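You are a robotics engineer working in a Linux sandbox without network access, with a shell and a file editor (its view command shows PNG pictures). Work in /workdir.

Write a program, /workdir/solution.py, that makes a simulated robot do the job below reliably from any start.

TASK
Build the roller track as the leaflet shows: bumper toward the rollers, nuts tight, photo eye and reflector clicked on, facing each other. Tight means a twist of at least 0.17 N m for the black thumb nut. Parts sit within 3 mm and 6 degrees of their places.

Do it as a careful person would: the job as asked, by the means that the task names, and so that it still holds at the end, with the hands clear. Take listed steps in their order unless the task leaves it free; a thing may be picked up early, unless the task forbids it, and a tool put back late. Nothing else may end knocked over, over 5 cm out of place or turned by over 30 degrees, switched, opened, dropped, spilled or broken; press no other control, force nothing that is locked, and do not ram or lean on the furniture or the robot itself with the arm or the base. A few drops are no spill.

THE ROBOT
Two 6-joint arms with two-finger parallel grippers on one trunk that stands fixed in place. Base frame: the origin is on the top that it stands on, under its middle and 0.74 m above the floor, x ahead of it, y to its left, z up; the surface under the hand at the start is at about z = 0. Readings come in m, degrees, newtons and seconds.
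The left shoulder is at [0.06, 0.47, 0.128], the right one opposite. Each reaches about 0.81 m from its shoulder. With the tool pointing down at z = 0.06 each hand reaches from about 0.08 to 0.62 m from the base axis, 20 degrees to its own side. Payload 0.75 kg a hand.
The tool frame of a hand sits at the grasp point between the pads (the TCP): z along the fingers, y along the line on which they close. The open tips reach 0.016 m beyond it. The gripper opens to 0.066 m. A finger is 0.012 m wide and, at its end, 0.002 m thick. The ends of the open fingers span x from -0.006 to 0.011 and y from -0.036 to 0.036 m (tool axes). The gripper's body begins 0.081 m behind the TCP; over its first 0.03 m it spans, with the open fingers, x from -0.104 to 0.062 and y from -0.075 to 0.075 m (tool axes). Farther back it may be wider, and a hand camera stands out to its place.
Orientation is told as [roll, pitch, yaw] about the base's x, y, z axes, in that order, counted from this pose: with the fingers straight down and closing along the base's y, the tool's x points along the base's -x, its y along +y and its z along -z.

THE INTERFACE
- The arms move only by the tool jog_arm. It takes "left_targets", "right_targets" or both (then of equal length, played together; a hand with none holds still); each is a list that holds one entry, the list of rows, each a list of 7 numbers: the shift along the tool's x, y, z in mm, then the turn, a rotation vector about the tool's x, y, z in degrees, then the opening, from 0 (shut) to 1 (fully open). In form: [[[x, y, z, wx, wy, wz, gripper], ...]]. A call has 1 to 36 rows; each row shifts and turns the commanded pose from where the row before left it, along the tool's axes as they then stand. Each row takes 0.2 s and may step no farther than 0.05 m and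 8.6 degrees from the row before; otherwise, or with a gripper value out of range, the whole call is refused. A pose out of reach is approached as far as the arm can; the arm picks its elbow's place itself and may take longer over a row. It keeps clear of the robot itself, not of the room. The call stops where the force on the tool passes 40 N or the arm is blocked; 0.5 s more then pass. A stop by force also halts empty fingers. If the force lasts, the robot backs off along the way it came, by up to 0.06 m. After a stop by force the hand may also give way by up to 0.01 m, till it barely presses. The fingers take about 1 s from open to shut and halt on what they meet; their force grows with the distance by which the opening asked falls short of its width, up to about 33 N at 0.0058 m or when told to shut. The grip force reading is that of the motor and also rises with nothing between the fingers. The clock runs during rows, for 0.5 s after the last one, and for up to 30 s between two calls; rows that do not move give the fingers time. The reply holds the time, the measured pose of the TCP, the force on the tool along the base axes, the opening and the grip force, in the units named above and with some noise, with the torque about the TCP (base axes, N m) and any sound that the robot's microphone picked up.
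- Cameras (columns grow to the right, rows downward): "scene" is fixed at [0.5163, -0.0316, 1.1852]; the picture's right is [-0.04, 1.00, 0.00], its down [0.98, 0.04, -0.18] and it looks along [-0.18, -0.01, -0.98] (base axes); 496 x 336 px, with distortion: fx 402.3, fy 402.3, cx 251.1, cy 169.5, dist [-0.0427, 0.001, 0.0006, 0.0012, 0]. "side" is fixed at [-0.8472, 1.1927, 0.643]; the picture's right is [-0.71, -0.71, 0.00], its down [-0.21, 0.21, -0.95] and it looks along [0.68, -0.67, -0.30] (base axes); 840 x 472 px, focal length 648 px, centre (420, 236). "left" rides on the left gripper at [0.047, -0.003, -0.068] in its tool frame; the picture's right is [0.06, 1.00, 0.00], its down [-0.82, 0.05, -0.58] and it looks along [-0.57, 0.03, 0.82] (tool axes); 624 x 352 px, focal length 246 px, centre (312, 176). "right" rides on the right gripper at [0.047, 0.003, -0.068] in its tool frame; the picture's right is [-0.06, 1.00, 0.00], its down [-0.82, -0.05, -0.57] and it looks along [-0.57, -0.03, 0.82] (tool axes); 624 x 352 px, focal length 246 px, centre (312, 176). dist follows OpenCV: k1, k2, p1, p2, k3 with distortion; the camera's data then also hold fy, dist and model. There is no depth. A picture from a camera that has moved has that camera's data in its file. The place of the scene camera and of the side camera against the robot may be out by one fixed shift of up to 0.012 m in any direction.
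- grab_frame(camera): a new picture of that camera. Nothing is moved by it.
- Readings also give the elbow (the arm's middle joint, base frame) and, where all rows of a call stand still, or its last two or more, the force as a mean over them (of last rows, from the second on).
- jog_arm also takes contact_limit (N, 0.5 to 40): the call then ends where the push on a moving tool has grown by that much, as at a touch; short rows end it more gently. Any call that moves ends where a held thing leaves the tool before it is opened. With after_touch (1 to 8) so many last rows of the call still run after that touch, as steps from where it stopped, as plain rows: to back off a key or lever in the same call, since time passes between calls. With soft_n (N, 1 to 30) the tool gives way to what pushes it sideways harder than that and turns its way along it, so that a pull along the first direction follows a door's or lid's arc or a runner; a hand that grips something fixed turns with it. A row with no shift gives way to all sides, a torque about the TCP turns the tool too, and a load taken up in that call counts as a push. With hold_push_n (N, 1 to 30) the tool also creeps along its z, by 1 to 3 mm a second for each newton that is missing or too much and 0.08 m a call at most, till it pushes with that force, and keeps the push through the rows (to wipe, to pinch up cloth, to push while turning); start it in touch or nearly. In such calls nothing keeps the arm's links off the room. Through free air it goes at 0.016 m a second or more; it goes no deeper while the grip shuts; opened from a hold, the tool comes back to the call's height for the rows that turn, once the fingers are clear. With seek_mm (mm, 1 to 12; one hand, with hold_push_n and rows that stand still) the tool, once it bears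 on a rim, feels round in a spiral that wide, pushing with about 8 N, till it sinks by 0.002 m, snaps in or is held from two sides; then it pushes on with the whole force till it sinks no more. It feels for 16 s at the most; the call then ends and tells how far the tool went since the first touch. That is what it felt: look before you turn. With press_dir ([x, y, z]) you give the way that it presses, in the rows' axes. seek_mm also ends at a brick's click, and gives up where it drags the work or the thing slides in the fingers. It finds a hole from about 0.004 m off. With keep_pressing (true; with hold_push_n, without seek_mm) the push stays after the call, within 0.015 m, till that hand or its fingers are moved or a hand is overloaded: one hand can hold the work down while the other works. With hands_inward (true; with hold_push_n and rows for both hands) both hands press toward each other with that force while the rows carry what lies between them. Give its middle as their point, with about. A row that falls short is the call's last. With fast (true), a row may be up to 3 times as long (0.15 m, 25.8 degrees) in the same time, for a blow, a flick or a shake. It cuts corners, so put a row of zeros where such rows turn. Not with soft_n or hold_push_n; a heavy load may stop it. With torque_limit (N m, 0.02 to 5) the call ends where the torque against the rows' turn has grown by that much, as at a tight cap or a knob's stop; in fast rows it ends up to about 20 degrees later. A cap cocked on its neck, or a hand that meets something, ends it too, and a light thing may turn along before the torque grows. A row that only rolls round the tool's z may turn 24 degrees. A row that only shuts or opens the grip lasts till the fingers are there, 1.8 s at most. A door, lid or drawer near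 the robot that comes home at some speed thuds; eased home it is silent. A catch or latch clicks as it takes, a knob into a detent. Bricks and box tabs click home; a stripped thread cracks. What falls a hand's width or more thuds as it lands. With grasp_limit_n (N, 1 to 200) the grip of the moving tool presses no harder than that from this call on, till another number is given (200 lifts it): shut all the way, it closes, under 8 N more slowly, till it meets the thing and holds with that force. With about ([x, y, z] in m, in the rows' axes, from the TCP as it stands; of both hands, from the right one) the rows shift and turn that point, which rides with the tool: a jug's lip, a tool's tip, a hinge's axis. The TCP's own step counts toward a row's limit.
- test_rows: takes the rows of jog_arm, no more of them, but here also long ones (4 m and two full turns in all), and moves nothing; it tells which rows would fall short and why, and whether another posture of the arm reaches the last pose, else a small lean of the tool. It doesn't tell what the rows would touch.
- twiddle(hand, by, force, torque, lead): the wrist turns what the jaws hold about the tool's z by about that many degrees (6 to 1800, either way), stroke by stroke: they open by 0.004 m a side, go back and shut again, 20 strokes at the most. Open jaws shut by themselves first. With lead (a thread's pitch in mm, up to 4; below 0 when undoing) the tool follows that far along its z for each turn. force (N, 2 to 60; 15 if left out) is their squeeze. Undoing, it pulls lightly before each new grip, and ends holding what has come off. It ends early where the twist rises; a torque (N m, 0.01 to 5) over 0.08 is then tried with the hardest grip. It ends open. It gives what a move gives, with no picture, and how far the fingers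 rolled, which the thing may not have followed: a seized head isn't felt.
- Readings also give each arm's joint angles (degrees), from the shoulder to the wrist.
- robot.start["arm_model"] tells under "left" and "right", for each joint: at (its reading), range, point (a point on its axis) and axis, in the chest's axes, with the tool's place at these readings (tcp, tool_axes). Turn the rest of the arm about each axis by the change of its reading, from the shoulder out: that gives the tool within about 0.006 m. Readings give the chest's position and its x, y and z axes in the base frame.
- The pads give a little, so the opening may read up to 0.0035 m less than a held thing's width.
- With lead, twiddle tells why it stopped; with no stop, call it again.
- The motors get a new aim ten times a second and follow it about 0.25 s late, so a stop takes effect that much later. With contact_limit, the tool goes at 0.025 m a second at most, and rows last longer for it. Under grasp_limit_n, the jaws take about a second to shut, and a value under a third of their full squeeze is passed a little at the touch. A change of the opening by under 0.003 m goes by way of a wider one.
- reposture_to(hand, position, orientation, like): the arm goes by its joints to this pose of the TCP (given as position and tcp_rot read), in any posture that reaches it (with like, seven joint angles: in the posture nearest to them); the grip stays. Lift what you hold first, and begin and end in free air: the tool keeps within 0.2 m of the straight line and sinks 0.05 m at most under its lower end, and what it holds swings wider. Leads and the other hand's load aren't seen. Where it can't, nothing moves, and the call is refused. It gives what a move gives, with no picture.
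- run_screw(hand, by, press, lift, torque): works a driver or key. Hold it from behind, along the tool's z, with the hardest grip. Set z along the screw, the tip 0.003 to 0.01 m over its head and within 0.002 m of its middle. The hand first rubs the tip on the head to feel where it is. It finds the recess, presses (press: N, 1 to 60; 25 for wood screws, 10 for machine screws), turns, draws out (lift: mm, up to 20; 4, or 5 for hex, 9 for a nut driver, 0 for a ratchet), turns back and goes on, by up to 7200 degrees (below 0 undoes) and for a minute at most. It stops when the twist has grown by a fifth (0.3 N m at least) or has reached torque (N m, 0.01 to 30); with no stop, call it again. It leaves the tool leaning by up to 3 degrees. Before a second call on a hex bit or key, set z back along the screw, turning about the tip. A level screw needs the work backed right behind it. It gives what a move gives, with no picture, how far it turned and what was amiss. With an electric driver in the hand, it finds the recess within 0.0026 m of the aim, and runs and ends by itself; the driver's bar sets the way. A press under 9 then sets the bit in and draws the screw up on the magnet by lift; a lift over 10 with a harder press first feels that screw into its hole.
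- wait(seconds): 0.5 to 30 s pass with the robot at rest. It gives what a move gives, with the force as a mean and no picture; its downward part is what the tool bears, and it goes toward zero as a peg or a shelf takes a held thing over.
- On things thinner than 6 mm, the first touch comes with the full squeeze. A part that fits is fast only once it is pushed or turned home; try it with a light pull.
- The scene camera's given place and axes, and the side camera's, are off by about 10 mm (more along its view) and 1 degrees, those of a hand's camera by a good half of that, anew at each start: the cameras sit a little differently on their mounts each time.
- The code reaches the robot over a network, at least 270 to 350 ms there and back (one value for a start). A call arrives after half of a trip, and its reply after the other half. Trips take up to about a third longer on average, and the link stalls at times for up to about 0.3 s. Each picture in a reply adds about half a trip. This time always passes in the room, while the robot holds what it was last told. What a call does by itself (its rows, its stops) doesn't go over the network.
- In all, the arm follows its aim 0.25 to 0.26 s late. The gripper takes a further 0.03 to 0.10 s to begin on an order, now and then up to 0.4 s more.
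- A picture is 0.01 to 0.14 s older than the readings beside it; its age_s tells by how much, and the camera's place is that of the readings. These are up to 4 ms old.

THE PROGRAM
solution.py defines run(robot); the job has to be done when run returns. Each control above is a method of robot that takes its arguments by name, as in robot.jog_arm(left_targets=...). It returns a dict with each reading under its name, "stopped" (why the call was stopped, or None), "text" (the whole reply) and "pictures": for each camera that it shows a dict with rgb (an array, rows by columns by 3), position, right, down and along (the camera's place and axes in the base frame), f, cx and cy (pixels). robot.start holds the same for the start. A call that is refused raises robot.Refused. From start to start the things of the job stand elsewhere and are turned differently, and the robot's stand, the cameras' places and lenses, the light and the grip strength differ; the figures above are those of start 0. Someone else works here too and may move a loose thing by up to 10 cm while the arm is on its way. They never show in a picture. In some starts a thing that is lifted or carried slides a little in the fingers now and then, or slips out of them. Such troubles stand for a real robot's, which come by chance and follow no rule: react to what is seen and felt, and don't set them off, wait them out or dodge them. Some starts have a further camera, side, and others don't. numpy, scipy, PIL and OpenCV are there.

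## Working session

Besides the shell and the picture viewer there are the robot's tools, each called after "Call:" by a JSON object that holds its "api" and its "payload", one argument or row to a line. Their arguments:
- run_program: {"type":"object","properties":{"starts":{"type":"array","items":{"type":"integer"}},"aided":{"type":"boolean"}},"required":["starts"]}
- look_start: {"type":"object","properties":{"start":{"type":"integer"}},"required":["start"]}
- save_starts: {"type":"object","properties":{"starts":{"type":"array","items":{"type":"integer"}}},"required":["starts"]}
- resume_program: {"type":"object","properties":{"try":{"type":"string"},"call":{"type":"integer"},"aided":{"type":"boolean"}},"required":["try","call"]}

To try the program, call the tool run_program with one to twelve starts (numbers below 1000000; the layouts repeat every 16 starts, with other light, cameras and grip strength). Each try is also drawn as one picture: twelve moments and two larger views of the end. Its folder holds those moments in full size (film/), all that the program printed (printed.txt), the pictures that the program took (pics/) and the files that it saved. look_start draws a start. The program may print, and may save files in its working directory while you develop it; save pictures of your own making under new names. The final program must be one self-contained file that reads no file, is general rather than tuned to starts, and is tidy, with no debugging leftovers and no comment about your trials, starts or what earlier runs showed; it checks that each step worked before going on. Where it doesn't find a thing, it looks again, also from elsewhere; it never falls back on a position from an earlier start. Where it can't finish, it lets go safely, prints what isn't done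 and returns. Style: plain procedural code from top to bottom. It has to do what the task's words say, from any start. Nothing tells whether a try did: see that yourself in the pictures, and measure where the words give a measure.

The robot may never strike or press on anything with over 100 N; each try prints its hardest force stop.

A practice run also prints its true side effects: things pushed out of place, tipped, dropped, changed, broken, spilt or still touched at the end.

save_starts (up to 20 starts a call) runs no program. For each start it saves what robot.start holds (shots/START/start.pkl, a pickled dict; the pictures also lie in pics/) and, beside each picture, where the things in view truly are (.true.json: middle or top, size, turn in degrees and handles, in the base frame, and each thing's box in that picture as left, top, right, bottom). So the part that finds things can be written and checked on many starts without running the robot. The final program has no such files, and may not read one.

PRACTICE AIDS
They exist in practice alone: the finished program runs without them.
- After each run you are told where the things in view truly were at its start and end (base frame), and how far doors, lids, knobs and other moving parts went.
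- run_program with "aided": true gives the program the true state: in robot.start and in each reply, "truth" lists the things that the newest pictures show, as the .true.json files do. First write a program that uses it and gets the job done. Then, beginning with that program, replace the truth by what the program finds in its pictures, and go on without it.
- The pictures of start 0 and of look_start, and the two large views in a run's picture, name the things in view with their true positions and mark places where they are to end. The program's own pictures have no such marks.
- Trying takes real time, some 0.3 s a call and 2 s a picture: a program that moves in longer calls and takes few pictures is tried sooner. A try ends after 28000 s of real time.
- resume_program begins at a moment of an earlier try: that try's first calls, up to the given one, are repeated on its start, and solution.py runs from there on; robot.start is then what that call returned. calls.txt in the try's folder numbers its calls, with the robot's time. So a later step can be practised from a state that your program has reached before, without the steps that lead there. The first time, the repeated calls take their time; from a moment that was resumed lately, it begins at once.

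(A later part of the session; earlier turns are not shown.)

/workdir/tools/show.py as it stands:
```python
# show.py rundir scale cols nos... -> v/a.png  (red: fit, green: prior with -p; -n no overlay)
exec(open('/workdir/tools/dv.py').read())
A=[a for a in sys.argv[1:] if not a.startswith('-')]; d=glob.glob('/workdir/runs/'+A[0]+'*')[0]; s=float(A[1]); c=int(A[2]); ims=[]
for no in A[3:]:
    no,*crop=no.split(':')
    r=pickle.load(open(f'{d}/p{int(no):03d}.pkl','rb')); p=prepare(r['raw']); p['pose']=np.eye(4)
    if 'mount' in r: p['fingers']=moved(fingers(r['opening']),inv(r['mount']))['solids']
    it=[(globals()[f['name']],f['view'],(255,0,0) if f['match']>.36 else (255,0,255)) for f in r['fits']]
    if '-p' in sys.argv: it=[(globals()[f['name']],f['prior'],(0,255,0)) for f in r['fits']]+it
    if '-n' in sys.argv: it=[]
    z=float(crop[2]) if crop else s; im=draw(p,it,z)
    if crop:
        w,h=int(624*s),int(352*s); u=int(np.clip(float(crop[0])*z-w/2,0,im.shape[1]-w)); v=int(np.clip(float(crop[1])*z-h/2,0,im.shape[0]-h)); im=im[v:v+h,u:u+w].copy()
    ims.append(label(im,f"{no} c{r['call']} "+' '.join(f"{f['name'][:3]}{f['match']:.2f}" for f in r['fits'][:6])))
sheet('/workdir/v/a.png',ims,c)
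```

```bash
cd /workdir; cat src/h_work.py
```

```text
# ---------------------------------------------------------------- taking, handing over and putting down

def set_grip(hand, opening, **options):
    return play(hand, [arms[hand]['aim']], opening, **options)


def let_go(hand, opening):
    """Opens the fingers and draws them back."""
    set_grip(hand, opening)
    follow(hand, [tool(hand) @ pose(-25 * Z), within_reach(hand, shifted(tool(hand) @ pose(-35 * Z), 15 * Z))], mm=15)


def close_on(way):
    """From a little short of a grip, moves in and closes the fingers unless they are blocked. Tells whether they hold the thing."""
    hand, thing = way['hand'], way['thing']
    grip = where(thing) @ way['grip']
    earlier = sum(norm(T[:3, 3] - grip[:3, 3]) < 30 for T in world['bad_grips'])
    world['bad_grips'].append(grip)
    follow(hand, [grip @ pose(-35 * Z), grip @ pose(-19 * Z)], way['opening'], 15)
    hold_at(hand, grip @ pose(-19 * Z), min(1.5, (way['opening'] - way['width']) / 6), 2.5, 16 * Z)
    follow(hand, [grip], mm=8, free=False)
    if 1.5 < carry(tool(hand), 16 * Z)[2] - carry(grip, 16 * Z)[2] < 4:
        follow(hand, [shifted(grip, -1 * Z)], free=False)
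    log('at grip', unstep(inv(grip) @ tool(hand)))
    if (inv(tool(hand)) @ grip)[2, 3] < 4 + earlier:
        set_grip(hand, 0, grasp_limit_n=200)
    log('closed', arms[hand]['opening'], way['width'])
    if not -4 < arms[hand]['opening'] - way['width'] < 1:
        let_go(hand, way['opening'])
        return False
    world['bad_grips'].pop()
    hand_over(thing, hand)
    squared = between_pads(thing['pose'], inv(way['grip']))
    thing.update(pose=squared, anchor=squared, width=way['width'], k=way['k'])
    return True


def look_closely(hand, thing, grip):
    """Looks at a loose thing and its neighbours from a little short of a grip, and from farther off if it does not show."""
    views = [within_reach(hand, where(thing) @ grip @ pose((x, 0, z))) for x, z in ((25, -55), (0, -55), (25, -35), (0, -35), (-20, -45))]
    view = max(views, key=lambda T: min(10, clearance(T, gripper(0, 56), obstacles())))
    park(other(hand))
    travel(hand, view, 56)
    pic = look(hand)
    if not observe_lying(thing, pic):
        pic = look_at(hand, middle(thing), 190, 40)
        if not (pic and observe_lying(thing, pic, 6)):
            miss(thing)
        travel(hand, view, 56)
        pic = look(hand)
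        observe_lying(thing, pic, 2)
    for near in world['things']:
        if near is not thing and near['on'] == 'table' and norm(carry(where(near), KINDS[near['kind']]['cloud']) - view[:3, 3]).min() < 75:
            observe(near, pic, 3, 1.5)


def take(way):
    """Picks a thing up as planned. Does not, and tells so, if a close look calls for a new plan."""
    hand, thing = way['hand'], way['thing']
    if thing['tries'] > 2:
        miss(thing)
    before = middle(thing)
    look_closely(hand, thing, way['grip'])
    shift = middle(thing) - before
    thing.update(near=thing['near'] + shift * [1, 1, 0], sure=norm(shift) < 8 or not KINDS[thing['kind']]['small'])
    now = hold(thing, hand, way['k'], obstacles(thing))
    log('hold', now['cost'], now['opening'], shift)
    if norm(shift) > 15 or not thing['sure'] or now['cost'] > way['cost'] + 1:
        return False
    small = KINDS[thing['kind']]['small']
    thing.update(sure=not small, askew=small and at_rest(thing['kind'], where(thing)) is None, tries=thing['tries'] + 1)
    if not near_bed(middle(thing), 30):
        thing['home'] = [where(thing)]
    if not close_on(now):
        raise Setback(f"the fingers missed the {thing['kind']}")
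    thing.update(sure=True, tries=0)
    follow(hand, [shifted(tool(hand), 15 * Z), within_reach(hand, shifted(tool(hand), 55 * Z))], mm=15)
    return True


def pass_across(way):
    """Gives the held thing to the other hand."""
    giver, thing, then = way['hand'], way['thing'], way['then']
    taker = other(giver)
    park(taker)
    travel(giver, way['meeting'] @ inv(thing['pose']))
    observe_held(thing, look(giver))
    travel(taker, where(thing) @ then['grip'] @ pose(-100 * Z), 56)
    follow(taker, [where(thing) @ then['grip'] @ pose(-45 * Z)], mm=25)
    passed = observe(thing, look(taker), 2, 1) and close_on(then)
    if passed:
        let_go(giver, way['width'] + 20)
    thing['pose'] = thing['anchor']
    empty = giver if passed else taker
    follow(empty, [tool(empty) @ pose(-50 * Z)])
    park(empty)
    if not passed:
        thing['jams'] += 1
        raise Setback(f"the other hand did not get the {thing['kind']}")


def set_down(thing, spots):
    """Puts a held thing down at the first of these spots that its hand can reach."""
    hand, points = thing['on'], obstacles()
    for spot in spots:
        _, end, opening = plan_place(hand, thing, inv(thing['pose']), thing['width'], spot, points, 25)
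        if end is not None:
            park(other(hand))
            travel(hand, shifted(end, 25 * Z) @ inv(thing['pose']))
            observe_held(thing, look(hand))
            follow(hand, [shifted(end, height * Z) @ inv(thing['pose']) for height in (15, -3)], mm=5, free=False)
            thing.update(on='table', pose=end, jams=0)
            return let_go(hand, opening)
    raise Setback(f"the {thing['kind']} cannot be put down")


def put_away(thing):
    """Puts a held thing down: where it came from, else flat on a free spot, else as it hangs in the fingers."""
    flat = sorted(free_spots(thing, FACES) + free_spots(thing, FACES, 12), key=lambda spot: -round(spot[2, 2]))
    set_down(thing, thing['home'] * (not thing['askew']) + flat + free_spots(thing, [spin(Y, 180) @ thing['pose']], 12))


def fetch(name, place):
    """Gets a part into a grip that suits its place. One that lies on the bed comes first."""
    for _ in range(6):
        things = list(filter(None, map(held, HANDS)))
        if not things and (world['lost'] is not None or not loose_parts(name)):
            search_table(name)
        things = things or [t for t in loose_parts(name) if near_bed(middle(t), 10)] or loose_parts(name)
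        if not things:
            raise Setback(f'no {name} was found')
        for thing in things:
            if not thing['sure']:
                inspect(thing)
        way = things[0]['jams'] < 2 and plan(things, world['bed'] @ place)
        if not way:
            if things[0]['on'] in HANDS:
                put_away(things[0])
            world['bad_grips'] = []
            lose(things[0], 'has to be looked at and taken anew')
        thing = way['thing']
        log('PLAN', name, way['hand'], way['cost'], 'then' in way, 'spot' in way, middle(thing), 'lean', angle((where(thing) @ way['grip'])[:3, 2], -Z), 'x', way['grip'][0, 3])
        if thing['on'] in HANDS or take(way):
            if 'then' in way:
                pass_across(way)
            if 'spot' not in way:
                return thing
            set_down(thing, [way['spot']])
    raise Setback(f'the {name} could not be brought into the right grip')


# ---------------------------------------------------------------- fitting

def above(thing, end, height, aside=(0, 0, 0)):
    """The tool's pose that holds a thing this high over its place on the bed."""
    return world['bed'] @ shifted(end, height * Z + aside) @ inv(thing['pose'])


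def gaps(thing, end):
    """How far a thing's two key points are from their places, in the bed's axes."""
    keys = KINDS[thing['kind']]['keys']
    return carry(inv(world['bed']) @ where(thing), keys) - carry(end, keys)


def sight_both(thing, hands):
    """Matches the bed and a held thing to a picture from each of these hands."""
    for hand in hands:
        pic = look(hand)
        sight_bed(pic)
        observe_held(thing, pic)


def confirm_bed(pic, free_hand):
    """Matches the bed to a picture. If it is not where it was, looks for it nearby, from higher up, and then everywhere."""
    doubted = world.pop('doubted', False)
    for mm in (0, 5):
        unsettle_bed(mm)
        fit = sight_bed(pic)
        if doubted or fit['count'] < 200 or fit['match'] > 0.3:
            return
    world['doubted'] = True
    unsettle_bed(10)
    pic = look_at(free_hand, world['bed'][:3, 3], 270)
    if not (pic and sight_bed(pic)['match'] > 0.35):
        find_bed(free_hand)
    raise Setback('the bed had to be found anew')


def bring_over(thing, end):
    """Carries a thing to above its place, by way of a pose from which the bed is in plain view."""
    hand, its = thing['on'], KINDS[thing['kind']]
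    height = max(its['rims'][0] + 30, 80 - carry(end, its['cloud'])[:, 2].min())
    aside = unit(carry(inv(world['bed']), SHOULDER[hand]) - end[:3, 3]) * [30, 30, 0]
    park(other(hand))
    travel(hand, above(thing, end, height, aside))
    pic = look(hand)
    confirm_bed(pic, other(hand))
    observe_held(thing, pic)
    follow(hand, [above(thing, end, height), above(thing, end, its['rims'][0] + 7)], mm=20)


def post_watcher(thing):
    """Brings the free hand to where it sees a held thing from the side of the fingers. Gives that hand in a list, if there is room."""
    holder, hand, target = thing['on'], other(thing['on']), middle(thing)
    wrist = links(holder, joints_for(holder, tool(holder)))[3]
    points = np.vstack([carry(tool(holder), gripper_cloud(thing['width'])), carry(wrist, cloud(cylinder(0, 0, 50, -300, 30), 12))])
    points = np.vstack([obstacles(), points, points - 35 * Z])
    for distance in (230, 270, 310):
        view = viewpoint(hand, target - 15 * Z, distance, aside_for(hand, target, tool(holder)[:3, 1]), 55, points)
        if view is not None:
            travel(hand, view, 66)
            return [hand]
    return []


def feel_in(thing, end, rim, hands):
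    """Lowers a thing past a rim, with a small spiral if it comes to rest there. Tells whether it went in."""
    spiral = [0.2 * t * np.array([np.cos(t), np.sin(t), 0]) for t in np.linspace(0, 6 * np.pi, 30)]
    for asides in ([], spiral):
        follow(thing['on'], [above(thing, end, rim - 7, aside) for aside in asides + [0 * Z]], mm=4, free=False)
        sight_both(thing, hands)
        log('wiggled' if asides else 'down', rim, gaps(thing, end).ravel())
        heights = gaps(thing, end)[:, 2]
        if heights.max() < rim - 3 and np.ptp(heights) < 3.5:
            return True
    return False


def thread_in(thing, end):
    """Aims a thing and lowers it until it has started into its place. The other hand watches where one view is not enough."""
    hand, its = thing['on'], KINDS[thing['kind']]
    hands = [hand]
    for attempt in range(3):
        if hands == [hand] and (attempt or thing['jams'] or thing['askew'] or thing['kind'] == 'end stop'):
            hands += post_watcher(thing)
        sight_both(thing, hands)
        hold_at(hand, above(thing, end, its['rims'][0] + 4), 0.6, 2, carry(thing['pose'], its['keys']))
        log('hover', hands, gaps(thing, end).ravel())
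        if all(feel_in(thing, end, rim, hands) for rim in its['rims']):
            return
        unsettle_bed(1)
        follow(hand, [shifted(tool(hand), (its['rims'][0] + 7 - gaps(thing, end)[:, 2].min()) * Z)], mm=5, free=False)
    thing['jams'] += 1
    raise Setback(f"the {thing['kind']} does not go in")


def clicked():
    return world['heard'].rfind('snap') > world['heard'].rfind('pop')


def put(thing, place):
    """Fits a held thing and lets go of it. A nut is left on its thread, the photo eye and the reflector are pushed on until they snap."""
    hand, name = thing['on'], thing['kind']
    _, end, opening = plan_place(hand, thing, inv(thing['pose']), thing['width'], world['bed'] @ place, obstacles())
    if end is None:
        thing['jams'] += 2
        raise Setback(f'the {name} has turned in the fingers')
    end = inv(world['bed']) @ end
    log('place', _, opening, 'lean', angle(above(thing, end, 0)[:3, 2], -Z))
    seat, world['heard'] = shifted(end, THREAD * (name == 'nut') * Z), ''
    bring_over(thing, end)
    thread_in(thing, end)
    for push in range(2, 15 if name in CLICKING else 3, 2):
        if not clicked():
            follow(hand, [above(thing, seat, -push)], mm=5, free=False)
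            log('seated', push, gaps(thing, end).ravel(), arms[hand]['force'])
    if not clicked() and (name in CLICKING or np.abs(gaps(thing, seat)).max() > 5):
        thing['jams'] += 1
        raise Setback(f'the {name} does not go home')
    thing.update(on='bed', pose=seat, place=place, fitter=hand, jams=0)
    let_go(hand, opening)
    park(other(hand))


def sits(thing, seat):
    """Whether a thing is as near to its seat as it can only be when it has gone in."""
    off, turn = gaps(thing, seat), unstep(inv(seat) @ thing['pose'])[3:]
    log('result', off.ravel(), turn)
    if KINDS[thing['kind']]['small']:
        return np.abs(off).max() < 3 and norm(turn[:2]) < 10 and (abs(turn[2]) < 6 or thing['kind'] == 'nut')
    return np.abs(off).max() < (5 if 'roller' in thing['kind'] else 3.5)


def check_seat(thing):
    """Looks at a fitted thing, from up to three sides, until it is seen to sit. If it does not, it counts as loose again."""
    hand, seat, seen, its = thing['fitter'], thing['pose'], None, KINDS[thing['kind']]
    bar, across = thing['kind'] in ('strip', 'rail', 'end stop'), aside_for(hand, middle(thing), where(thing)[:3, 1])
    unsettle_bed(0.5)
    for aside in (across, across + 40, across - 40) if bar else (None, 40, -60):
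        pic = look(hand) if aside is None else look_at(hand, middle(thing), 230 if bar else 190, aside, 40 if bar else 7)
        if pic:
            sight_bed(pic)
            near, far = (match(thing, pic, where(thing), loose(where(thing), its['middle'], *spread)) for spread in ((1.5, 1), (6, 4)))
            if adopt(thing, near if near['match'] > max(far['match'] - its['margin'] - 0.2 * clicked(), its['faint']) else far):
                fits, seen, thing['pose'] = sits(thing, seat), where(thing), seat
                if fits and (clicked() or thing['kind'] not in CLICKING):
                    thing['fitter'] = None
                    return
    if seen is None:
        lose(thing, 'is not to be seen in its place')
    thing.update(on='table', pose=seen, place=None)
    raise Setback(f"the {thing['kind']} does not sit in its place")


# ---------------------------------------------------------------- tightening

THREAD = 6.0   # a nut starts on its thread this far above its seat, and sinks 1 mm a turn


def over_nut(hand, nut, roll, aside=0.0):
    """The pose with the fingertips at a nut's rim and the wrist at this roll. The tool leans only if it must, to reach."""
    T = pose(where(nut)[:3, 3] + 19.5 * Z, 180 * Y)
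    short = within_reach(hand, T)[:3, 3] - T[:3, 3]
    T = turned(T, np.degrees(np.cross(Z, short) / 212), carry(T, 12 * Z))
    return T @ spin(Z, roll - joints_for(hand, T)[5]) @ pose(-aside * X)


def plan_strokes(nut):
    """The hand that turns a nut best, and the wrist's rolls between which it stays clear of what stands near."""
    ways, rolls = [], np.arange(-150, 151, 10)
    for hand in HANDS:
        poses = [over_nut(hand, nut, roll) for roll in rolls]
        marks = ''.join(' o'[int(clearance(T, gripper(0, 66), world['fixtures']) > 12)] for T in poses)
        arc = max(marks.split(' '), key=len)
        cost = angle(poses[15][:3, 2], -Z) + min(strain(hand, poses[15]), 9) + 30 / (len(arc) + 0.1)
        ways.append((cost, hand, rolls[marks.index(arc)], rolls[marks.index(arc) + len(arc) - 1]))
    return min(ways)[1:]


def roll_to(hand, roll, **options):
    """Turns the wrist alone."""
    by = roll - joints_for(hand, tool(hand))[5]
    count = int(abs(by) / 22) + 1
    return play(hand, [arms[hand]['aim'] @ spin(Z, by * (k + 1) / count) for k in range(count)], **options)


def nut_gap(hand, nut, turned_by):
    """How high a nut stands over its seat: as its turns tell, unless a picture clearly says otherwise."""
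    gap = max(gaps(nut, nut['place'])[0, 2] - turned_by / 360, 0)
    nut['pose'] = shifted(nut['place'], gap * Z)
    unsettle_bed(0.5)
    pic = look(hand)
    confirm_bed(pic, hand)
    if observe(nut, pic, (0.5, 0.5, 1.2), 0.5):
        log('NUT', gap, gaps(nut, nut['place'])[0])
        gap = np.clip(gap, *(gaps(nut, nut['place'])[0, 2] + np.array([-1.3, 1.3])))
    nut['pose'] = shifted(nut['place'], max(gap, 0) * Z)
    return gap


def grip_nut(hand, nut, T, force):
    hold_at(hand, T, 0.7, 1.5, 12 * Z)
    set_grip(hand, 0, grasp_limit_n=force)
    if not 19 < arms[hand]['opening'] < 27:
        nut['fitter'] = hand
        raise Setback('the fingers missed the nut')


def run_down(hand, nut, first, last):
    """Runs a nut down to near its seat in long strokes, with a grip so light that it slips if the nut gets there."""
    gap = nut_gap(hand, nut, 0)
    for _ in range(3000 // (last - first)):
        if gap < 0.45:
            break
        arc = min(last - first, 360 * (gap - 0.2))
        grip_nut(hand, nut, over_nut(hand, nut, first), 12)
        stopped = roll_to(hand, first + arc, torque_limit=0.12)['stopped']
        arc = joints_for(hand, tool(hand))[5] - first
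        log('ROLLED', arc, stopped, arms[hand]['opening'], gaps(dict(nut, on=hand, pose=pose(19.5 * Z)), nut['place'])[0])
        set_grip(hand, 36)
        roll_to(hand, first)
        gap = nut_gap(hand, nut, arc)
        if stopped and gap < 1.5:
            break


def risen(twists):
    """Whether the twist has risen well above the 0.17 N m that make a nut tight."""
    return twists[-1] >= 0.28 or np.sum(np.array(twists) > 0.21) >= 4


def wrench(hand, nut, first, last, gently):
    """One stroke with a hard grip, in short steps. Gives how far it turned until the nut held against it, else None."""
    roll_to(hand, first)
    roll, twists = first + 10, [0]
    idle = np.clip(follow(hand, [over_nut(hand, nut, roll, 2)])[hand + '_moment'][2], 0, 0.15)
    grip_nut(hand, nut, over_nut(hand, nut, roll, 2), 200)
    while roll < last and not risen(twists):
        roll += 8 if twists[-1] > 0.08 or (gently and len(twists) < 6) else 20
        twists.append(follow(hand, [over_nut(hand, nut, roll, 2)], free=False)[hand + '_moment'][2] - idle)
    log('HARD', idle, np.array(twists), arms[hand]['opening'], arms[hand]['force'], gaps(dict(nut, on=hand, pose=pose((2, 0, 19.5))), nut['place'])[0])
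    gripped, by = arms[hand]['opening'] > 19, roll - first - 10
    set_grip(hand, 36)
    return by if nut_gap(hand, nut, by) < 2 and gripped and risen(twists) else None


def tighten(nut):
    """Runs a nut down and turns it hard. It is tight when it holds against one stroke, and at once against the next."""
    hand, first, last = plan_strokes(nut)
    log('STROKES', hand, first, last)
    if last - first < 60:
        raise Setback('there is no room to turn the nut')
    park(other(hand))
    travel(hand, within_reach(hand, shifted(over_nut(hand, nut, first), 30 * Z)), 40)
    run_down(hand, nut, first, last)
    first, last = np.clip((first + last) // 2 + np.array([-80, 80]), first, last - 20)
    now = None
    for _ in range(3 + 1000 // (last - first)):
        before, now = now, wrench(hand, nut, first, last, gently=now is not None)
        if before and now and now <= 40:
            return let_go(hand, 40)
    raise Setback('the nut does not come tight')


# ---------------------------------------------------------------- the job

def draw_back():
    """After a setback: lifts low hands out of the work, with empty fingers a little opened."""
    unsettle_bed(1.5)
    for hand in sorted(HANDS, key=lambda hand: held(hand) is not None):
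        if tool(hand)[2, 3] < 115:
            if not held(hand):
                set_grip(hand, max(arms[hand]['opening'] + 6, 66 * arms[hand]['grip']))
            follow(hand, [shifted(tool(hand), 20 * Z), within_reach(hand, shifted(tool(hand), (140 - tool(hand)[2, 3]) * Z))], mm=12)


def succeeds(what, action, *arguments):
    try:
        action(*arguments)
        return True
    except (Setback, world['robot'].Refused, ValueError, cv2.error) as why:
        print(f'{what}: {why}')
        return False


def persist(*task):
    """Does a step, and takes it up again after a setback. Tells whether it got done."""
    for _ in range(10):
        if succeeds(*task):
            return True
        succeeds('draw back', draw_back)
    return False


def fitted_at(place):
    return next((thing for thing in world['things'] if thing.get('place') is place), None)


def install(name, place):
    """Fits one part and checks it. After a setback it goes on from where things stand."""
    if world['overview'].get('place') is not place:
        for hand in HANDS:
            arms[hand]['stops'] = []
        world['overview'] = dict(overview(), place=place)
    if not fitted_at(place):
        put(fetch(name, place), place)
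    if fitted_at(place)['fitter']:
        check_seat(fitted_at(place))
    if name == 'nut':
        tighten(fitted_at(place))


def stand_clear():
    for thing in list(filter(None, map(held, HANDS))):
        put_away(thing)
    for hand in HANDS:
        park(hand)


def run(robot):
    """Follows the leaflet's steps in order. Within a step, the places far from the fitting hand come first."""
    begin(robot)
    steps = []
    undone = [] if persist('find the bed', calibrate) else ['everything, as the bed was not found']
    for group in places() if not undone else ():
        hand = 'right' if 'roller' in group[0][0] else 'left'
        group.sort(key=lambda part: -norm((world['bed'] @ part[1])[:3, 3] - SHOULDER[hand]))
        steps += [(f'fit the {name}', install, name, place) for name, place in group]
    while steps and persist(*steps[0]):
        steps.pop(0)
    undone += [what for what, *_ in steps]
    persist('take the hands away', stand_clear)
    print('Not done: ' + '; '.join(undone) if undone else 'The roller track is built.')
```

```bash
cd /workdir; grep -v "  > " runs/026_start124/log.txt | awk -F'[][ ]' '$2>=540 && $2<=640' | cut -c1-220 | head -70; echo ......; grep -v "  > " runs/026_start124/log.txt | awk -F'[][ ]' '$2>=866 && $2<=1000' | cut -c1-220 | head -90
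```

```text
[540 1210s] ROLLED 299.57404028213375 None 23.2 [-0.75  0.53  6.27]
[543 1215s]   p170 BED m0.54 n905 [ 0.35  0.22  0.33  0.06  0.01 -0.07] sd [0.3 0.1 0.3 0.2 0.2 0.1] 0.1s
[543 1215s]   p170 NUT m0.49 n88 [ 0.46 -0.19  1.3   0.05  0.03 -0.  ] sd [ 0.4  0.4  0.6  1.8  1.4 99.8] 0.0s
[543 1215s] NUT 5.167849888105184 [ 0.46 -0.19  6.47] 
[544 1216s]   hold_at 1 [-0.3  0.3 -0.2]
[546 1223s] ROLLED 299.35230819115066 None 21.7 [-0.61  0.17  4.  ]
[549 1229s]   p171 BED m0.55 n851 [ 0.31  0.01 -0.01  0.02  0.01 -0.02] sd [0.3 0.1 0.3 0.2 0.2 0.1] 0.1s
[549 1229s]   p171 NUT m0.42 n88 [-0.07  0.07  0.51 -0.02 -0.02 -0.  ] sd [ 0.5  0.3  0.6  1.8  1.8 81.3] 0.0s
[549 1229s] NUT 4.3363156986853255 [-0.07  0.07  4.85] 
[549 1229s]   hold_at 0 [-0.4 -0.2 -0.2]
[551 1235s] ROLLED 299.36888931038277 None 23.0 [-0.95  0.94  3.03]
[554 1240s]   p172 BED m0.56 n796 [ 0.07  0.11 -0.08  0.01 -0.   -0.  ] sd [0.3 0.1 0.3 0.2 0.2 0.1] 0.1s
[554 1240s]   p172 NUT m0.45 n88 [-0.33 -0.02  0.27  0.03 -0.12 -0.  ] sd [ 0.6  0.3  0.6  1.8  1.8 83. ] 0.0s
[554 1240s] NUT 3.504735450600929 [-0.33 -0.02  3.77] 
[556 1243s]   hold_at 2 [0.2 0.3 1.2]
[558 1248s] ROLLED 122.05201229655069 stopped in row 7 (right hand): the held thing left the tool; the commanded pose is now the measured one 2.0 [ 15.03 -13.87   5.17]
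[561 1251s]   p173 BED m0.54 n483 [-0.32  0.14  0.06  0.07 -0.   -0.08] sd [0.4 0.1 0.4 0.2 0.3 0.1] 0.1s
[561 1251s]   p173 NUT m0.51 n51 [-0.17 -0.24  0.59  0.03 -0.07 -0.  ] sd [ 4.   1.   4.3  3.4  3.6 96.1] 0.0s
[561 1251s] NUT 3.165702083110507 [-0.17 -0.24  3.76] 
[569 1260s]   hold_at 8 [-2.2  1.9  0.8]
[569 1260s] PRINT fit the nut: the right hand does not come to its place
[571 1264s] STROKES right -150 150
[573 1266s]   p174 BED m0.54 n1125 [-0.22  0.14 -0.05  0.01  0.01  0.1 ] sd [0.3 0.2 0.3 0.3 0.2 0.1] 0.1s
[573 1266s]   p174 NUT m0.48 n86 [ 0.16 -0.7   1.09  0.04  0.    0.  ] sd [ 0.6  0.7  1.1  3.   2.1 97.4] 0.0s
[573 1266s] NUT 3.16570208311051 [ 0.16 -0.7   4.25] 
[578 1272s]   hold_at 5 [-0.1  0.3 -0.4]
[580 1278s] ROLLED 299.25761026420935 None 21.7 [-0.68 -0.42  2.02]
[583 1282s]   p175 BED m0.55 n789 [ 0.36 -0.05  0.18  0.04  0.03 -0.04] sd [0.3 0.1 0.3 0.2 0.2 0.1] 0.1s
[583 1282s]   p175 NUT m0.44 n85 [-0.47 -0.24  0.53  0.04 -0.16 -0.  ] sd [ 0.7  0.4  0.7  2.1  1.8 95.8] 0.0s
[583 1282s] NUT 2.3344309434877064 [-0.47 -0.24  2.86] 
[584 1284s]   hold_at 1 [0.4 0.2 0.3]
[586 1292s] ROLLED 299.57737306678086 None 21.8 [-1.09 -0.62  1.68]
[589 1297s]   p176 BED m0.53 n902 [ 0.11 -0.27  0.05  0.02  0.01  0.01] sd [0.3 0.1 0.3 0.2 0.2 0.1] 0.1s
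[589 1297s]   p176 NUT m0.47 n89 [-0.24  0.01  0.63 -0.06 -0.05 -0.  ] sd [ 0.6  0.3  0.6  1.8  1.9 96.6] 0.0s
[589 1297s] NUT 1.5022715738577563 [-0.24  0.01  2.13] 
[593 1301s]   hold_at 4 [-0.6  0.2  0.1]
[595 1307s] ROLLED 299.6522217352316 None 23.3 [-1.22  0.28  1.15]
[598 1312s]   p177 BED m0.54 n864 [ 0.08  0.15  0.06  0.02  0.   -0.01] sd [0.3 0.1 0.3 0.2 0.2 0.1] 0.1s
[598 1312s]   p177 NUT m0.44 n89 [-0.43 -0.01  0.78  0.   -0.12 -0.  ] sd [ 0.6  0.3  0.6  1.9  1.7 86.8] 0.0s
[598 1312s] NUT 0.669904291259889 [-0.43 -0.01  1.45] 
[601 1316s]   hold_at 3 [-0.3 -0.1  0.4]
[603 1320s] ROLLED 169.37990988489997 None 23.0 [-1.17 -0.2   0.23]
[606 1325s]   p178 BED m0.53 n869 [0.   0.09 0.06 0.02 0.   0.02] sd [0.3 0.1 0.3 0.2 0.2 0.1] 0.1s
[606 1325s]   p178 NUT m0.42 n89 [-0.28  0.08  0.94 -0.02 -0.11 -0.  ] sd [ 0.6  0.4  0.6  2.   1.9 80. ] 0.0s
[606 1325s] NUT 0.19940454157961213 [-0.28  0.08  1.14] 
[609 1330s]   hold_at 1 [-0.3 -0.2  0.2]
[619 1345s] HARD 0.01 [ 0.    0.05 -0.02 -0.03 -0.03  0.09  0.04 -0.01  0.09 -0.02] 22.2 [5.5 6.6 0.4] [-0.8  -0.65 -0.17] 
[621 1346s]   p179 BED m0.45 n406 [-0.93  0.13 -0.11 -0.08  0.05 -0.04] sd [0.3 0.4 0.9 0.3 0.4 0.2] 0.0s
[621 1346s]   p179 NUT m0.49 n85 [ 0.18 -0.62  0.06  0.12  0.09  0.  ] sd [ 0.6  0.4  0.7  1.6  1.6 98.6] 0.0s
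[621 1346s] NUT 0 [ 0.18 -0.62  0.06] 
[626 1354s]   hold_at 3 [ 0.1 -0.1  0.3]
[634 1366s] HARD 0.07 [ 0.   -0.07 -0.02  0.02  0.05  0.21  0.28  0.31] 22.599999999999998 [ 1.1 -0.8 -2.5] [-0.4  -0.58 -0.25] 
[636 1367s]   p180 BED m0.57 n240 [ 0.58  0.09  0.16  0.07 -0.01 -0.2 ] sd [0.6 0.3 0.8 0.2 0.4 0.1] 0.0s
[636 1367s]   p180 NUT m0.48 n84 [ 0.01 -0.25 -1.01  0.01 -0.01  0.  ] sd [ 0.7  0.4  0.8  1.8  1.8 99.1] 0.0s
[636 1367s] NUT 0 [ 0.01 -0.25 -1.01] 
[640 1373s]   hold_at 2 [0.  0.  0.8]
......
[866 1798s] HARD 0.02 [0.   0.15 0.33] 21.4 [-8.5 13.5 -4.9] [ 0.72 -0.28 -1.46] 
[868 1800s]   p215 BED m0.50 n291 [-0.51  0.38  0.1   0.1  -0.02 -0.05] sd [0.5 0.3 0.6 0.2 0.3 0.1] 0.0s
[868 1800s]   p215 NUT m0.36 n84 [ 0.03  0.08  0.47 -0.02  0.07  0.  ] sd [ 0.8  0.4  0.9  2.2  1.9 98.7] 0.0s
[868 1800s] NUT 0 [0.03 0.08 0.47] 
[870 1804s] CHECKPOINT 17
[870 1804s] ===== fit the nut cpu 138
[872 1808s] PLAN nut right 0.5872437278355103 False False [ 234.1 -401.9   14.4] lean 9.999953106532335 x 5.148338852800465
[874 1816s]   p217 NUT m0.68 n69 [ 0.4   0.59 -0.01  1.18 -0.96  0.01] sd [  2.    1.6   2.9   7.3   6.  100. ] 0.0s
[874 1816s]   p217 NUT m0.65 n83 [-0.05  0.59  0.15  0.41  0.28  0.03] sd [ 0.9  0.8  1.7  4.   2.8 76.5] 0.0s
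[874 1816s]   p217 NUT m0.65 n83 [-0.34  0.14  0.15  0.4   0.26  0.03] sd [ 0.9  0.8  1.7  4.   2.7 78.1] 0.0s
[874 1816s] hold 0.11819677772422928 33.2 [-0.02  0.55  0.15] 
[876 1819s]   hold_at 1 [-0.1 -0.1  0. ]
[877 1821s] at grip [ 0.09  0.91  0.48 -0.27  0.21  0.26]
[878 1822s] closed 22.599999999999998 23.2
[879 1824s] place 0.391129855883121 39.2 lean 10.314484214487482 
[881 1828s]   p218 BED m0.58 n836 [ 0.03 -0.23 -0.37  0.03 -0.    0.05] sd [0.2 0.3 0.5 0.4 0.3 0.1] 0.1s
[881 1828s]   p218 NUT m0.59 n82 [ 0.16  0.11 -0.72  0.01  0.06 -0.01] sd [ 0.6  0.6  0.7  2.6  2.2 76.9] 0.0s
[881 1828s]   p218 NUT m0.74 n63 [ 0.5   0.14 -1.62  0.1  -0.62 -0.02] sd [  0.8   0.7   0.8   3.2   2.9 100. ] 0.1s
[883 1830s]   p219 BED m0.67 n718 [ 0.03  0.01  0.1   0.05 -0.01  0.04] sd [0.1 0.2 0.3 0.2 0.2 0.1] 0.1s
[883 1830s]   p219 NUT m0.68 n82 [ 0.02  0.06 -0.05 -0.01 -0.04 -0.  ] sd [ 0.4  0.4  0.5  1.9  1.5 70.9] 0.0s
[883 1830s]   p219 NUT m0.77 n63 [ 0.54  0.13  0.03  0.15 -2.29 -0.03] sd [  0.9   0.8   0.7   3.8   3.5 100. ] 0.1s
[887 1835s]   hold_at 4 [ 0.6 -0.3 -0.6]
[887 1835s] hover ['right'] [ 0.54 -0.3  19.36  0.54 -0.3  19.36] 
[889 1837s]   p220 BED m0.66 n550 [ 0.04 -0.3  -0.05  0.03 -0.01  0.  ] sd [0.1 0.2 0.3 0.2 0.3 0.1] 0.1s
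[889 1837s]   p220 NUT m0.65 n82 [ 0.03  0.06 -0.13 -0.02 -0.02 -0.  ] sd [ 0.4  0.4  0.5  2.1  1.5 70.5] 0.0s
[889 1837s]   p220 NUT m0.73 n63 [-0.07  0.06  0.09 -0.07  0.27  0.  ] sd [  0.8   0.8   0.7   3.6   3.  100. ] 0.1s
[889 1837s] down 16 [ 0.09 -0.2   8.23  0.09 -0.2   8.23] 
[890 1839s] seated 2 [0.35 0.36 4.49 0.35 0.36 4.49] [2.3 7.6 9.7] 
[893 1843s]   p221 BED m0.71 n818 [-0.1  -0.06 -0.2   0.   -0.01  0.03] sd [0.1 0.2 0.4 0.3 0.3 0.1] 0.0s
[893 1843s]   p221 NUT m0.70 n71 [ 0.42 -0.32 -2.05 -0.   -0.04  0.  ] sd [  0.8   1.6   1.3   7.4   3.5 100. ] 0.0s
[893 1843s]   p221 NUT m0.85 n63 [ 0.35 -0.23 -4.24  0.05  0.87 -0.  ] sd [  1.8   1.6   1.6   7.6   7.7 100. ] 0.1s
[893 1843s] result [ 0.35 -0.23 -4.24  0.35 -0.23 -4.24] [ 0.05  0.87 -0.  ] 
[895 1852s]   p222 BED m0.50 n889 [ 0.69  0.52 -0.16  0.05 -0.07  0.04] sd [0.4 0.4 0.9 0.5 0.6 0.1] 0.0s
[895 1852s]   p222 NUT m0.59 n78 [-0.34 -0.4  -0.92 -0.12 -0.17 -0.  ] sd [  1.4   1.3   3.1   5.6   6.5 100. ] 0.0s
[895 1852s]   p222 NUT m0.85 n61 [-0.99  0.14 -6.2  -0.42 -0.14 -0.  ] sd [  2.6   3.1   4.   12.4  11.6 100. ] 0.0s
[895 1852s] result [-0.99  0.14 -6.2  -0.99  0.14 -6.2 ] [-0.42 -0.14 -0.  ] 
[897 1860s]   p223 BED m0.70 n841 [-0.17 -0.31 -0.34  0.02  0.01  0.01] sd [0.3 0.2 0.7 0.3 0.4 0.1] 0.1s
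[897 1860s]   p223 NUT m0.64 n76 [-0.56 -0.99 -0.18  0.08 -0.11  0.  ] sd [ 0.5  0.9  2.4  4.7  3.  88.3] 0.0s
[897 1860s]   p223 NUT m0.78 n61 [ 0.56 -0.45 -6.55 -0.43  0.8   0.  ] sd [  2.9   2.6   3.5  12.1  11.7 100. ] 0.0s
[897 1860s] result [ 0.56 -0.45 -6.55  0.56 -0.45 -6.55] [-0.43  0.8   0.  ] 
[897 1860s] PRINT fit the nut: the nut does not sit in its place
[897 1860s] PLAN nut left 0.574764861286361 False False [112.87  -8.27  55.95] lean 0.9094414635623914 x 3.1999999999936
[900 1871s]   p224 NUT m0.46 n87 [ 2.12  0.56  1.3   2.08 -2.71 -0.02] sd [ 2.4  0.9  3.4  4.1  3.6 78.7] 0.0s
[900 1871s] hold 0.3369985956493889 39.2 [1.81 0.44 1.26] 
[903 1876s]   hold_at 2 [0.6 0.4 0.9]
[904 1878s] at grip [ 0.01 -0.44  0.22 -0.07 -0.   -0.06]
[905 1879s] closed 22.599999999999998 23.2
[906 1881s] place 0.335485912463442 39.2 lean 0.011736371367904777 
[908 1883s]   p225 BED m0.48 n1067 [ 0.41  0.36 -0.57  0.1   0.03  0.17] sd [0.3 0.2 0.4 0.3 0.3 0.1] 0.1s
[908 1883s]   p225 NUT m0.35 n89 [ 0.34  0.21  0.62  0.01 -0.15 -0.02] sd [ 1.1  0.5  1.4  2.6  2.3 84.9] 0.0s
[908 1883s]   p225 NUT m0.46 n89 [-3.12  0.2   5.11 -0.42  3.83 -0.04] sd [ 0.7  0.4  0.8  1.9  1.4 66.2] 0.1s
[911 1891s]   p226 BED m0.54 n711 [-0.87 -0.4  -0.21  0.05 -0.03 -0.1 ] sd [0.2 0.2 0.3 0.3 0.2 0.1] 0.1s
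[911 1891s]   p226 NUT m0.37 n89 [ 0.19  0.28  0.81 -0.01 -0.22 -0.03] sd [ 1.2  0.6  1.4  2.6  2.4 92. ] 0.0s
[911 1891s]   p226 NUT m0.52 n86 [-1.63  0.21  3.49 -0.55  1.2  -0.04] sd [ 0.7  0.4  0.8  2.   1.7 31.8] 0.1s
[912 1891s]   p227 BED m0.61 n677 [-0.01 -0.62 -0.06  0.03  0.02 -0.15] sd [0.3 0.8 0.5 0.2 0.1 0.2] 0.0s
[912 1891s]   p227 NUT m0.47 n19 [-1.25  0.04  1.38  0.02 -0.02 -0.  ] sd [ 1.8 20.4  6.7  9.7  8.1 98.9] 0.0s
[912 1891s]   p227 NUT m0.53 n20 [-1.44  0.02  1.91  0.02 -2.56 -0.  ] sd [ 1.9 18.8  6.3  8.2  5.9 98.4] 0.0s
[916 1897s]   hold_at 4 [0.7 0.  0. ]
[916 1897s] hover ['left', 'right'] [ 0.7   0.01 20.04  0.7   0.01 20.04] 
[918 1898s]   p228 BED m0.58 n633 [-0.36  0.2  -0.16  0.04 -0.04  0.01] sd [0.3 0.2 0.3 0.3 0.3 0.1] 0.1s
[918 1898s]   p228 NUT m0.42 n89 [ 0.53  0.19 -0.23 -0.16  0.29 -0.04] sd [ 0.8  0.5  0.9  2.4  2.  96.9] 0.0s
[918 1898s]   p228 NUT m0.45 n88 [ 1.03  0.18 -1.09 -0.61  0.42 -0.07] sd [ 0.8  0.4  0.8  2.   1.8 64.3] 0.1s
[919 1898s]   p229 BED m0.58 n661 [ 0.2  -0.06 -0.08  0.03  0.01 -0.04] sd [0.4 0.9 0.6 0.2 0.2 0.2] 0.0s
[919 1898s]   p229 NUT m0.50 n18 [-0.51  0.01  0.16  0.02 -0.19 -0.  ] sd [ 2.8 32.7 14.1 15.4  8.6 97.7] 0.0s
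[919 1898s]   p229 NUT m0.54 n18 [-0.16  0.01  0.19  0.07 -2.5  -0.  ] sd [ 2.6 24.5 10.3 11.   7.2 95.2] 0.0s
[919 1898s] down 16 [-0.14 -0.55  9.3  -0.14 -0.55  9.3 ] 
[920 1901s] seated 2 [-0.02  0.21  6.37 -0.02  0.21  6.37] [ 0.6 -6.1 12.9] 
[924 1910s]   p230 BED m0.55 n827 [-0.21  0.21 -0.08  0.06 -0.01  0.04] sd [0.3 0.2 0.4 0.3 0.3 0.1] 0.1s
[924 1910s]   p230 NUT m0.49 n85 [0.64 0.28 0.55 0.16 0.06 0.  ] sd [ 0.9  0.7  1.6  3.4  2.5 97.7] 0.0s
[924 1910s]   p230 NUT m0.51 n87 [-0.33  0.3   2.1   0.74  2.19  0.01] sd [ 0.9  0.6  1.5  2.9  2.1 81.9] 0.1s
[924 1910s] result [0.64 0.28 0.55 0.64 0.28 0.55] [0.16 0.06 0.  ] 
[924 1910s] STROKES right 30 140
[927 1920s]   p231 BED m0.51 n235 [ 0.53  0.19 -0.47  0.07  0.01 -0.03] sd [0.2 0.3 0.6 0.4 0.4 0.1] 0.0s
[927 1920s]   p231 NUT m0.53 n86 [ 0.14  0.05 -0.   -0.07  0.08 -0.  ] sd [ 0.9  0.8  1.3  2.5  3.  99.9] 0.0s
[927 1920s] NUT 6.0 [0.14 0.05 6.  ] 
[930 1924s]   hold_at 3 [0.2 0.8 0.4]
[932 1928s] ROLLED 109.44639376033155 None 22.2 [-0.75  1.11  6.2 ]
[935 1931s]   p232 BED m0.52 n170 [-0.24  0.2  -0.15  0.   -0.02 -0.03] sd [0.2 0.6 1.2 0.4 0.4 0.2] 0.0s
[935 1931s]   p232 NUT m0.46 n89 [ 0.1   0.03  0.07 -0.02  0.05 -0.  ] sd [ 0.5  0.7  0.8  1.9  2.  93.2] 0.0s
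[935 1931s] NUT 5.695982239554635 [0.1  0.03 5.77] 
[938 1935s]   hold_at 3 [ 0.4 -0.3  0.8]
[940 1940s] ROLLED 109.87875634640841 None 23.0 [ 0.52 -0.6   6.97]
[943 1943s]   p233 BED m0.55 n174 [ 0.03 -0.05 -0.08 -0.   -0.02  0.03] sd [0.2 0.5 1.  0.4 0.4 0.2] 0.0s
[943 1943s]   p233 NUT m0.50 n89 [ 0.24  0.11  0.16 -0.03  0.03  0.  ] sd [ 0.5  0.6  0.7  1.5  1.7 99.6] 0.0s
[943 1943s] NUT 5.390763471925719 [0.24 0.11 5.55] 
[945 1946s]   hold_at 2 [ 0.5 -0.  -0.9]
[947 1950s] ROLLED 109.26076989740423 None 23.2 [-0.   -0.28  5.01]
[950 1953s]   p234 BED m0.53 n174 [ 0.16  0.03 -0.14  0.   -0.01 -0.  ] sd [0.2 0.5 0.9 0.4 0.3 0.2] 0.0s
[950 1953s]   p234 NUT m0.49 n89 [ 0.28  0.11  0.03 -0.05  0.06 -0.  ] sd [ 0.5  0.7  0.8  1.8  1.8 96.1] 0.0s
[950 1953s] NUT 5.087261333321815 [0.28 0.11 5.12] 
```

View /workdir/runs/026_start124/film.png

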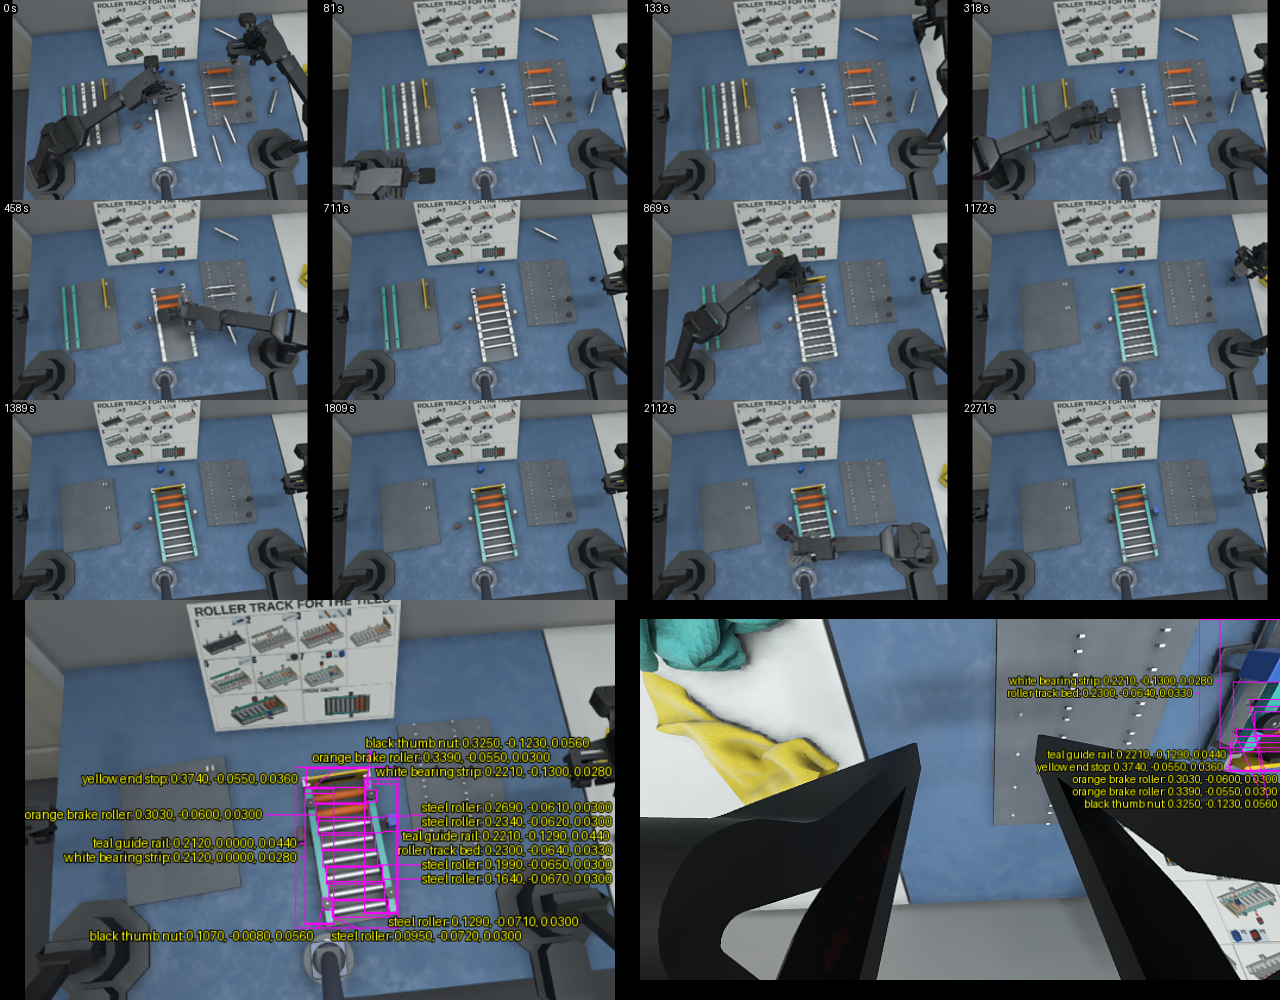

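```bash
cd /workdir; python tools/show.py 026_start124 1 3 217 218 220 221 222 223 224 225 230
```

```text
(no output)
```

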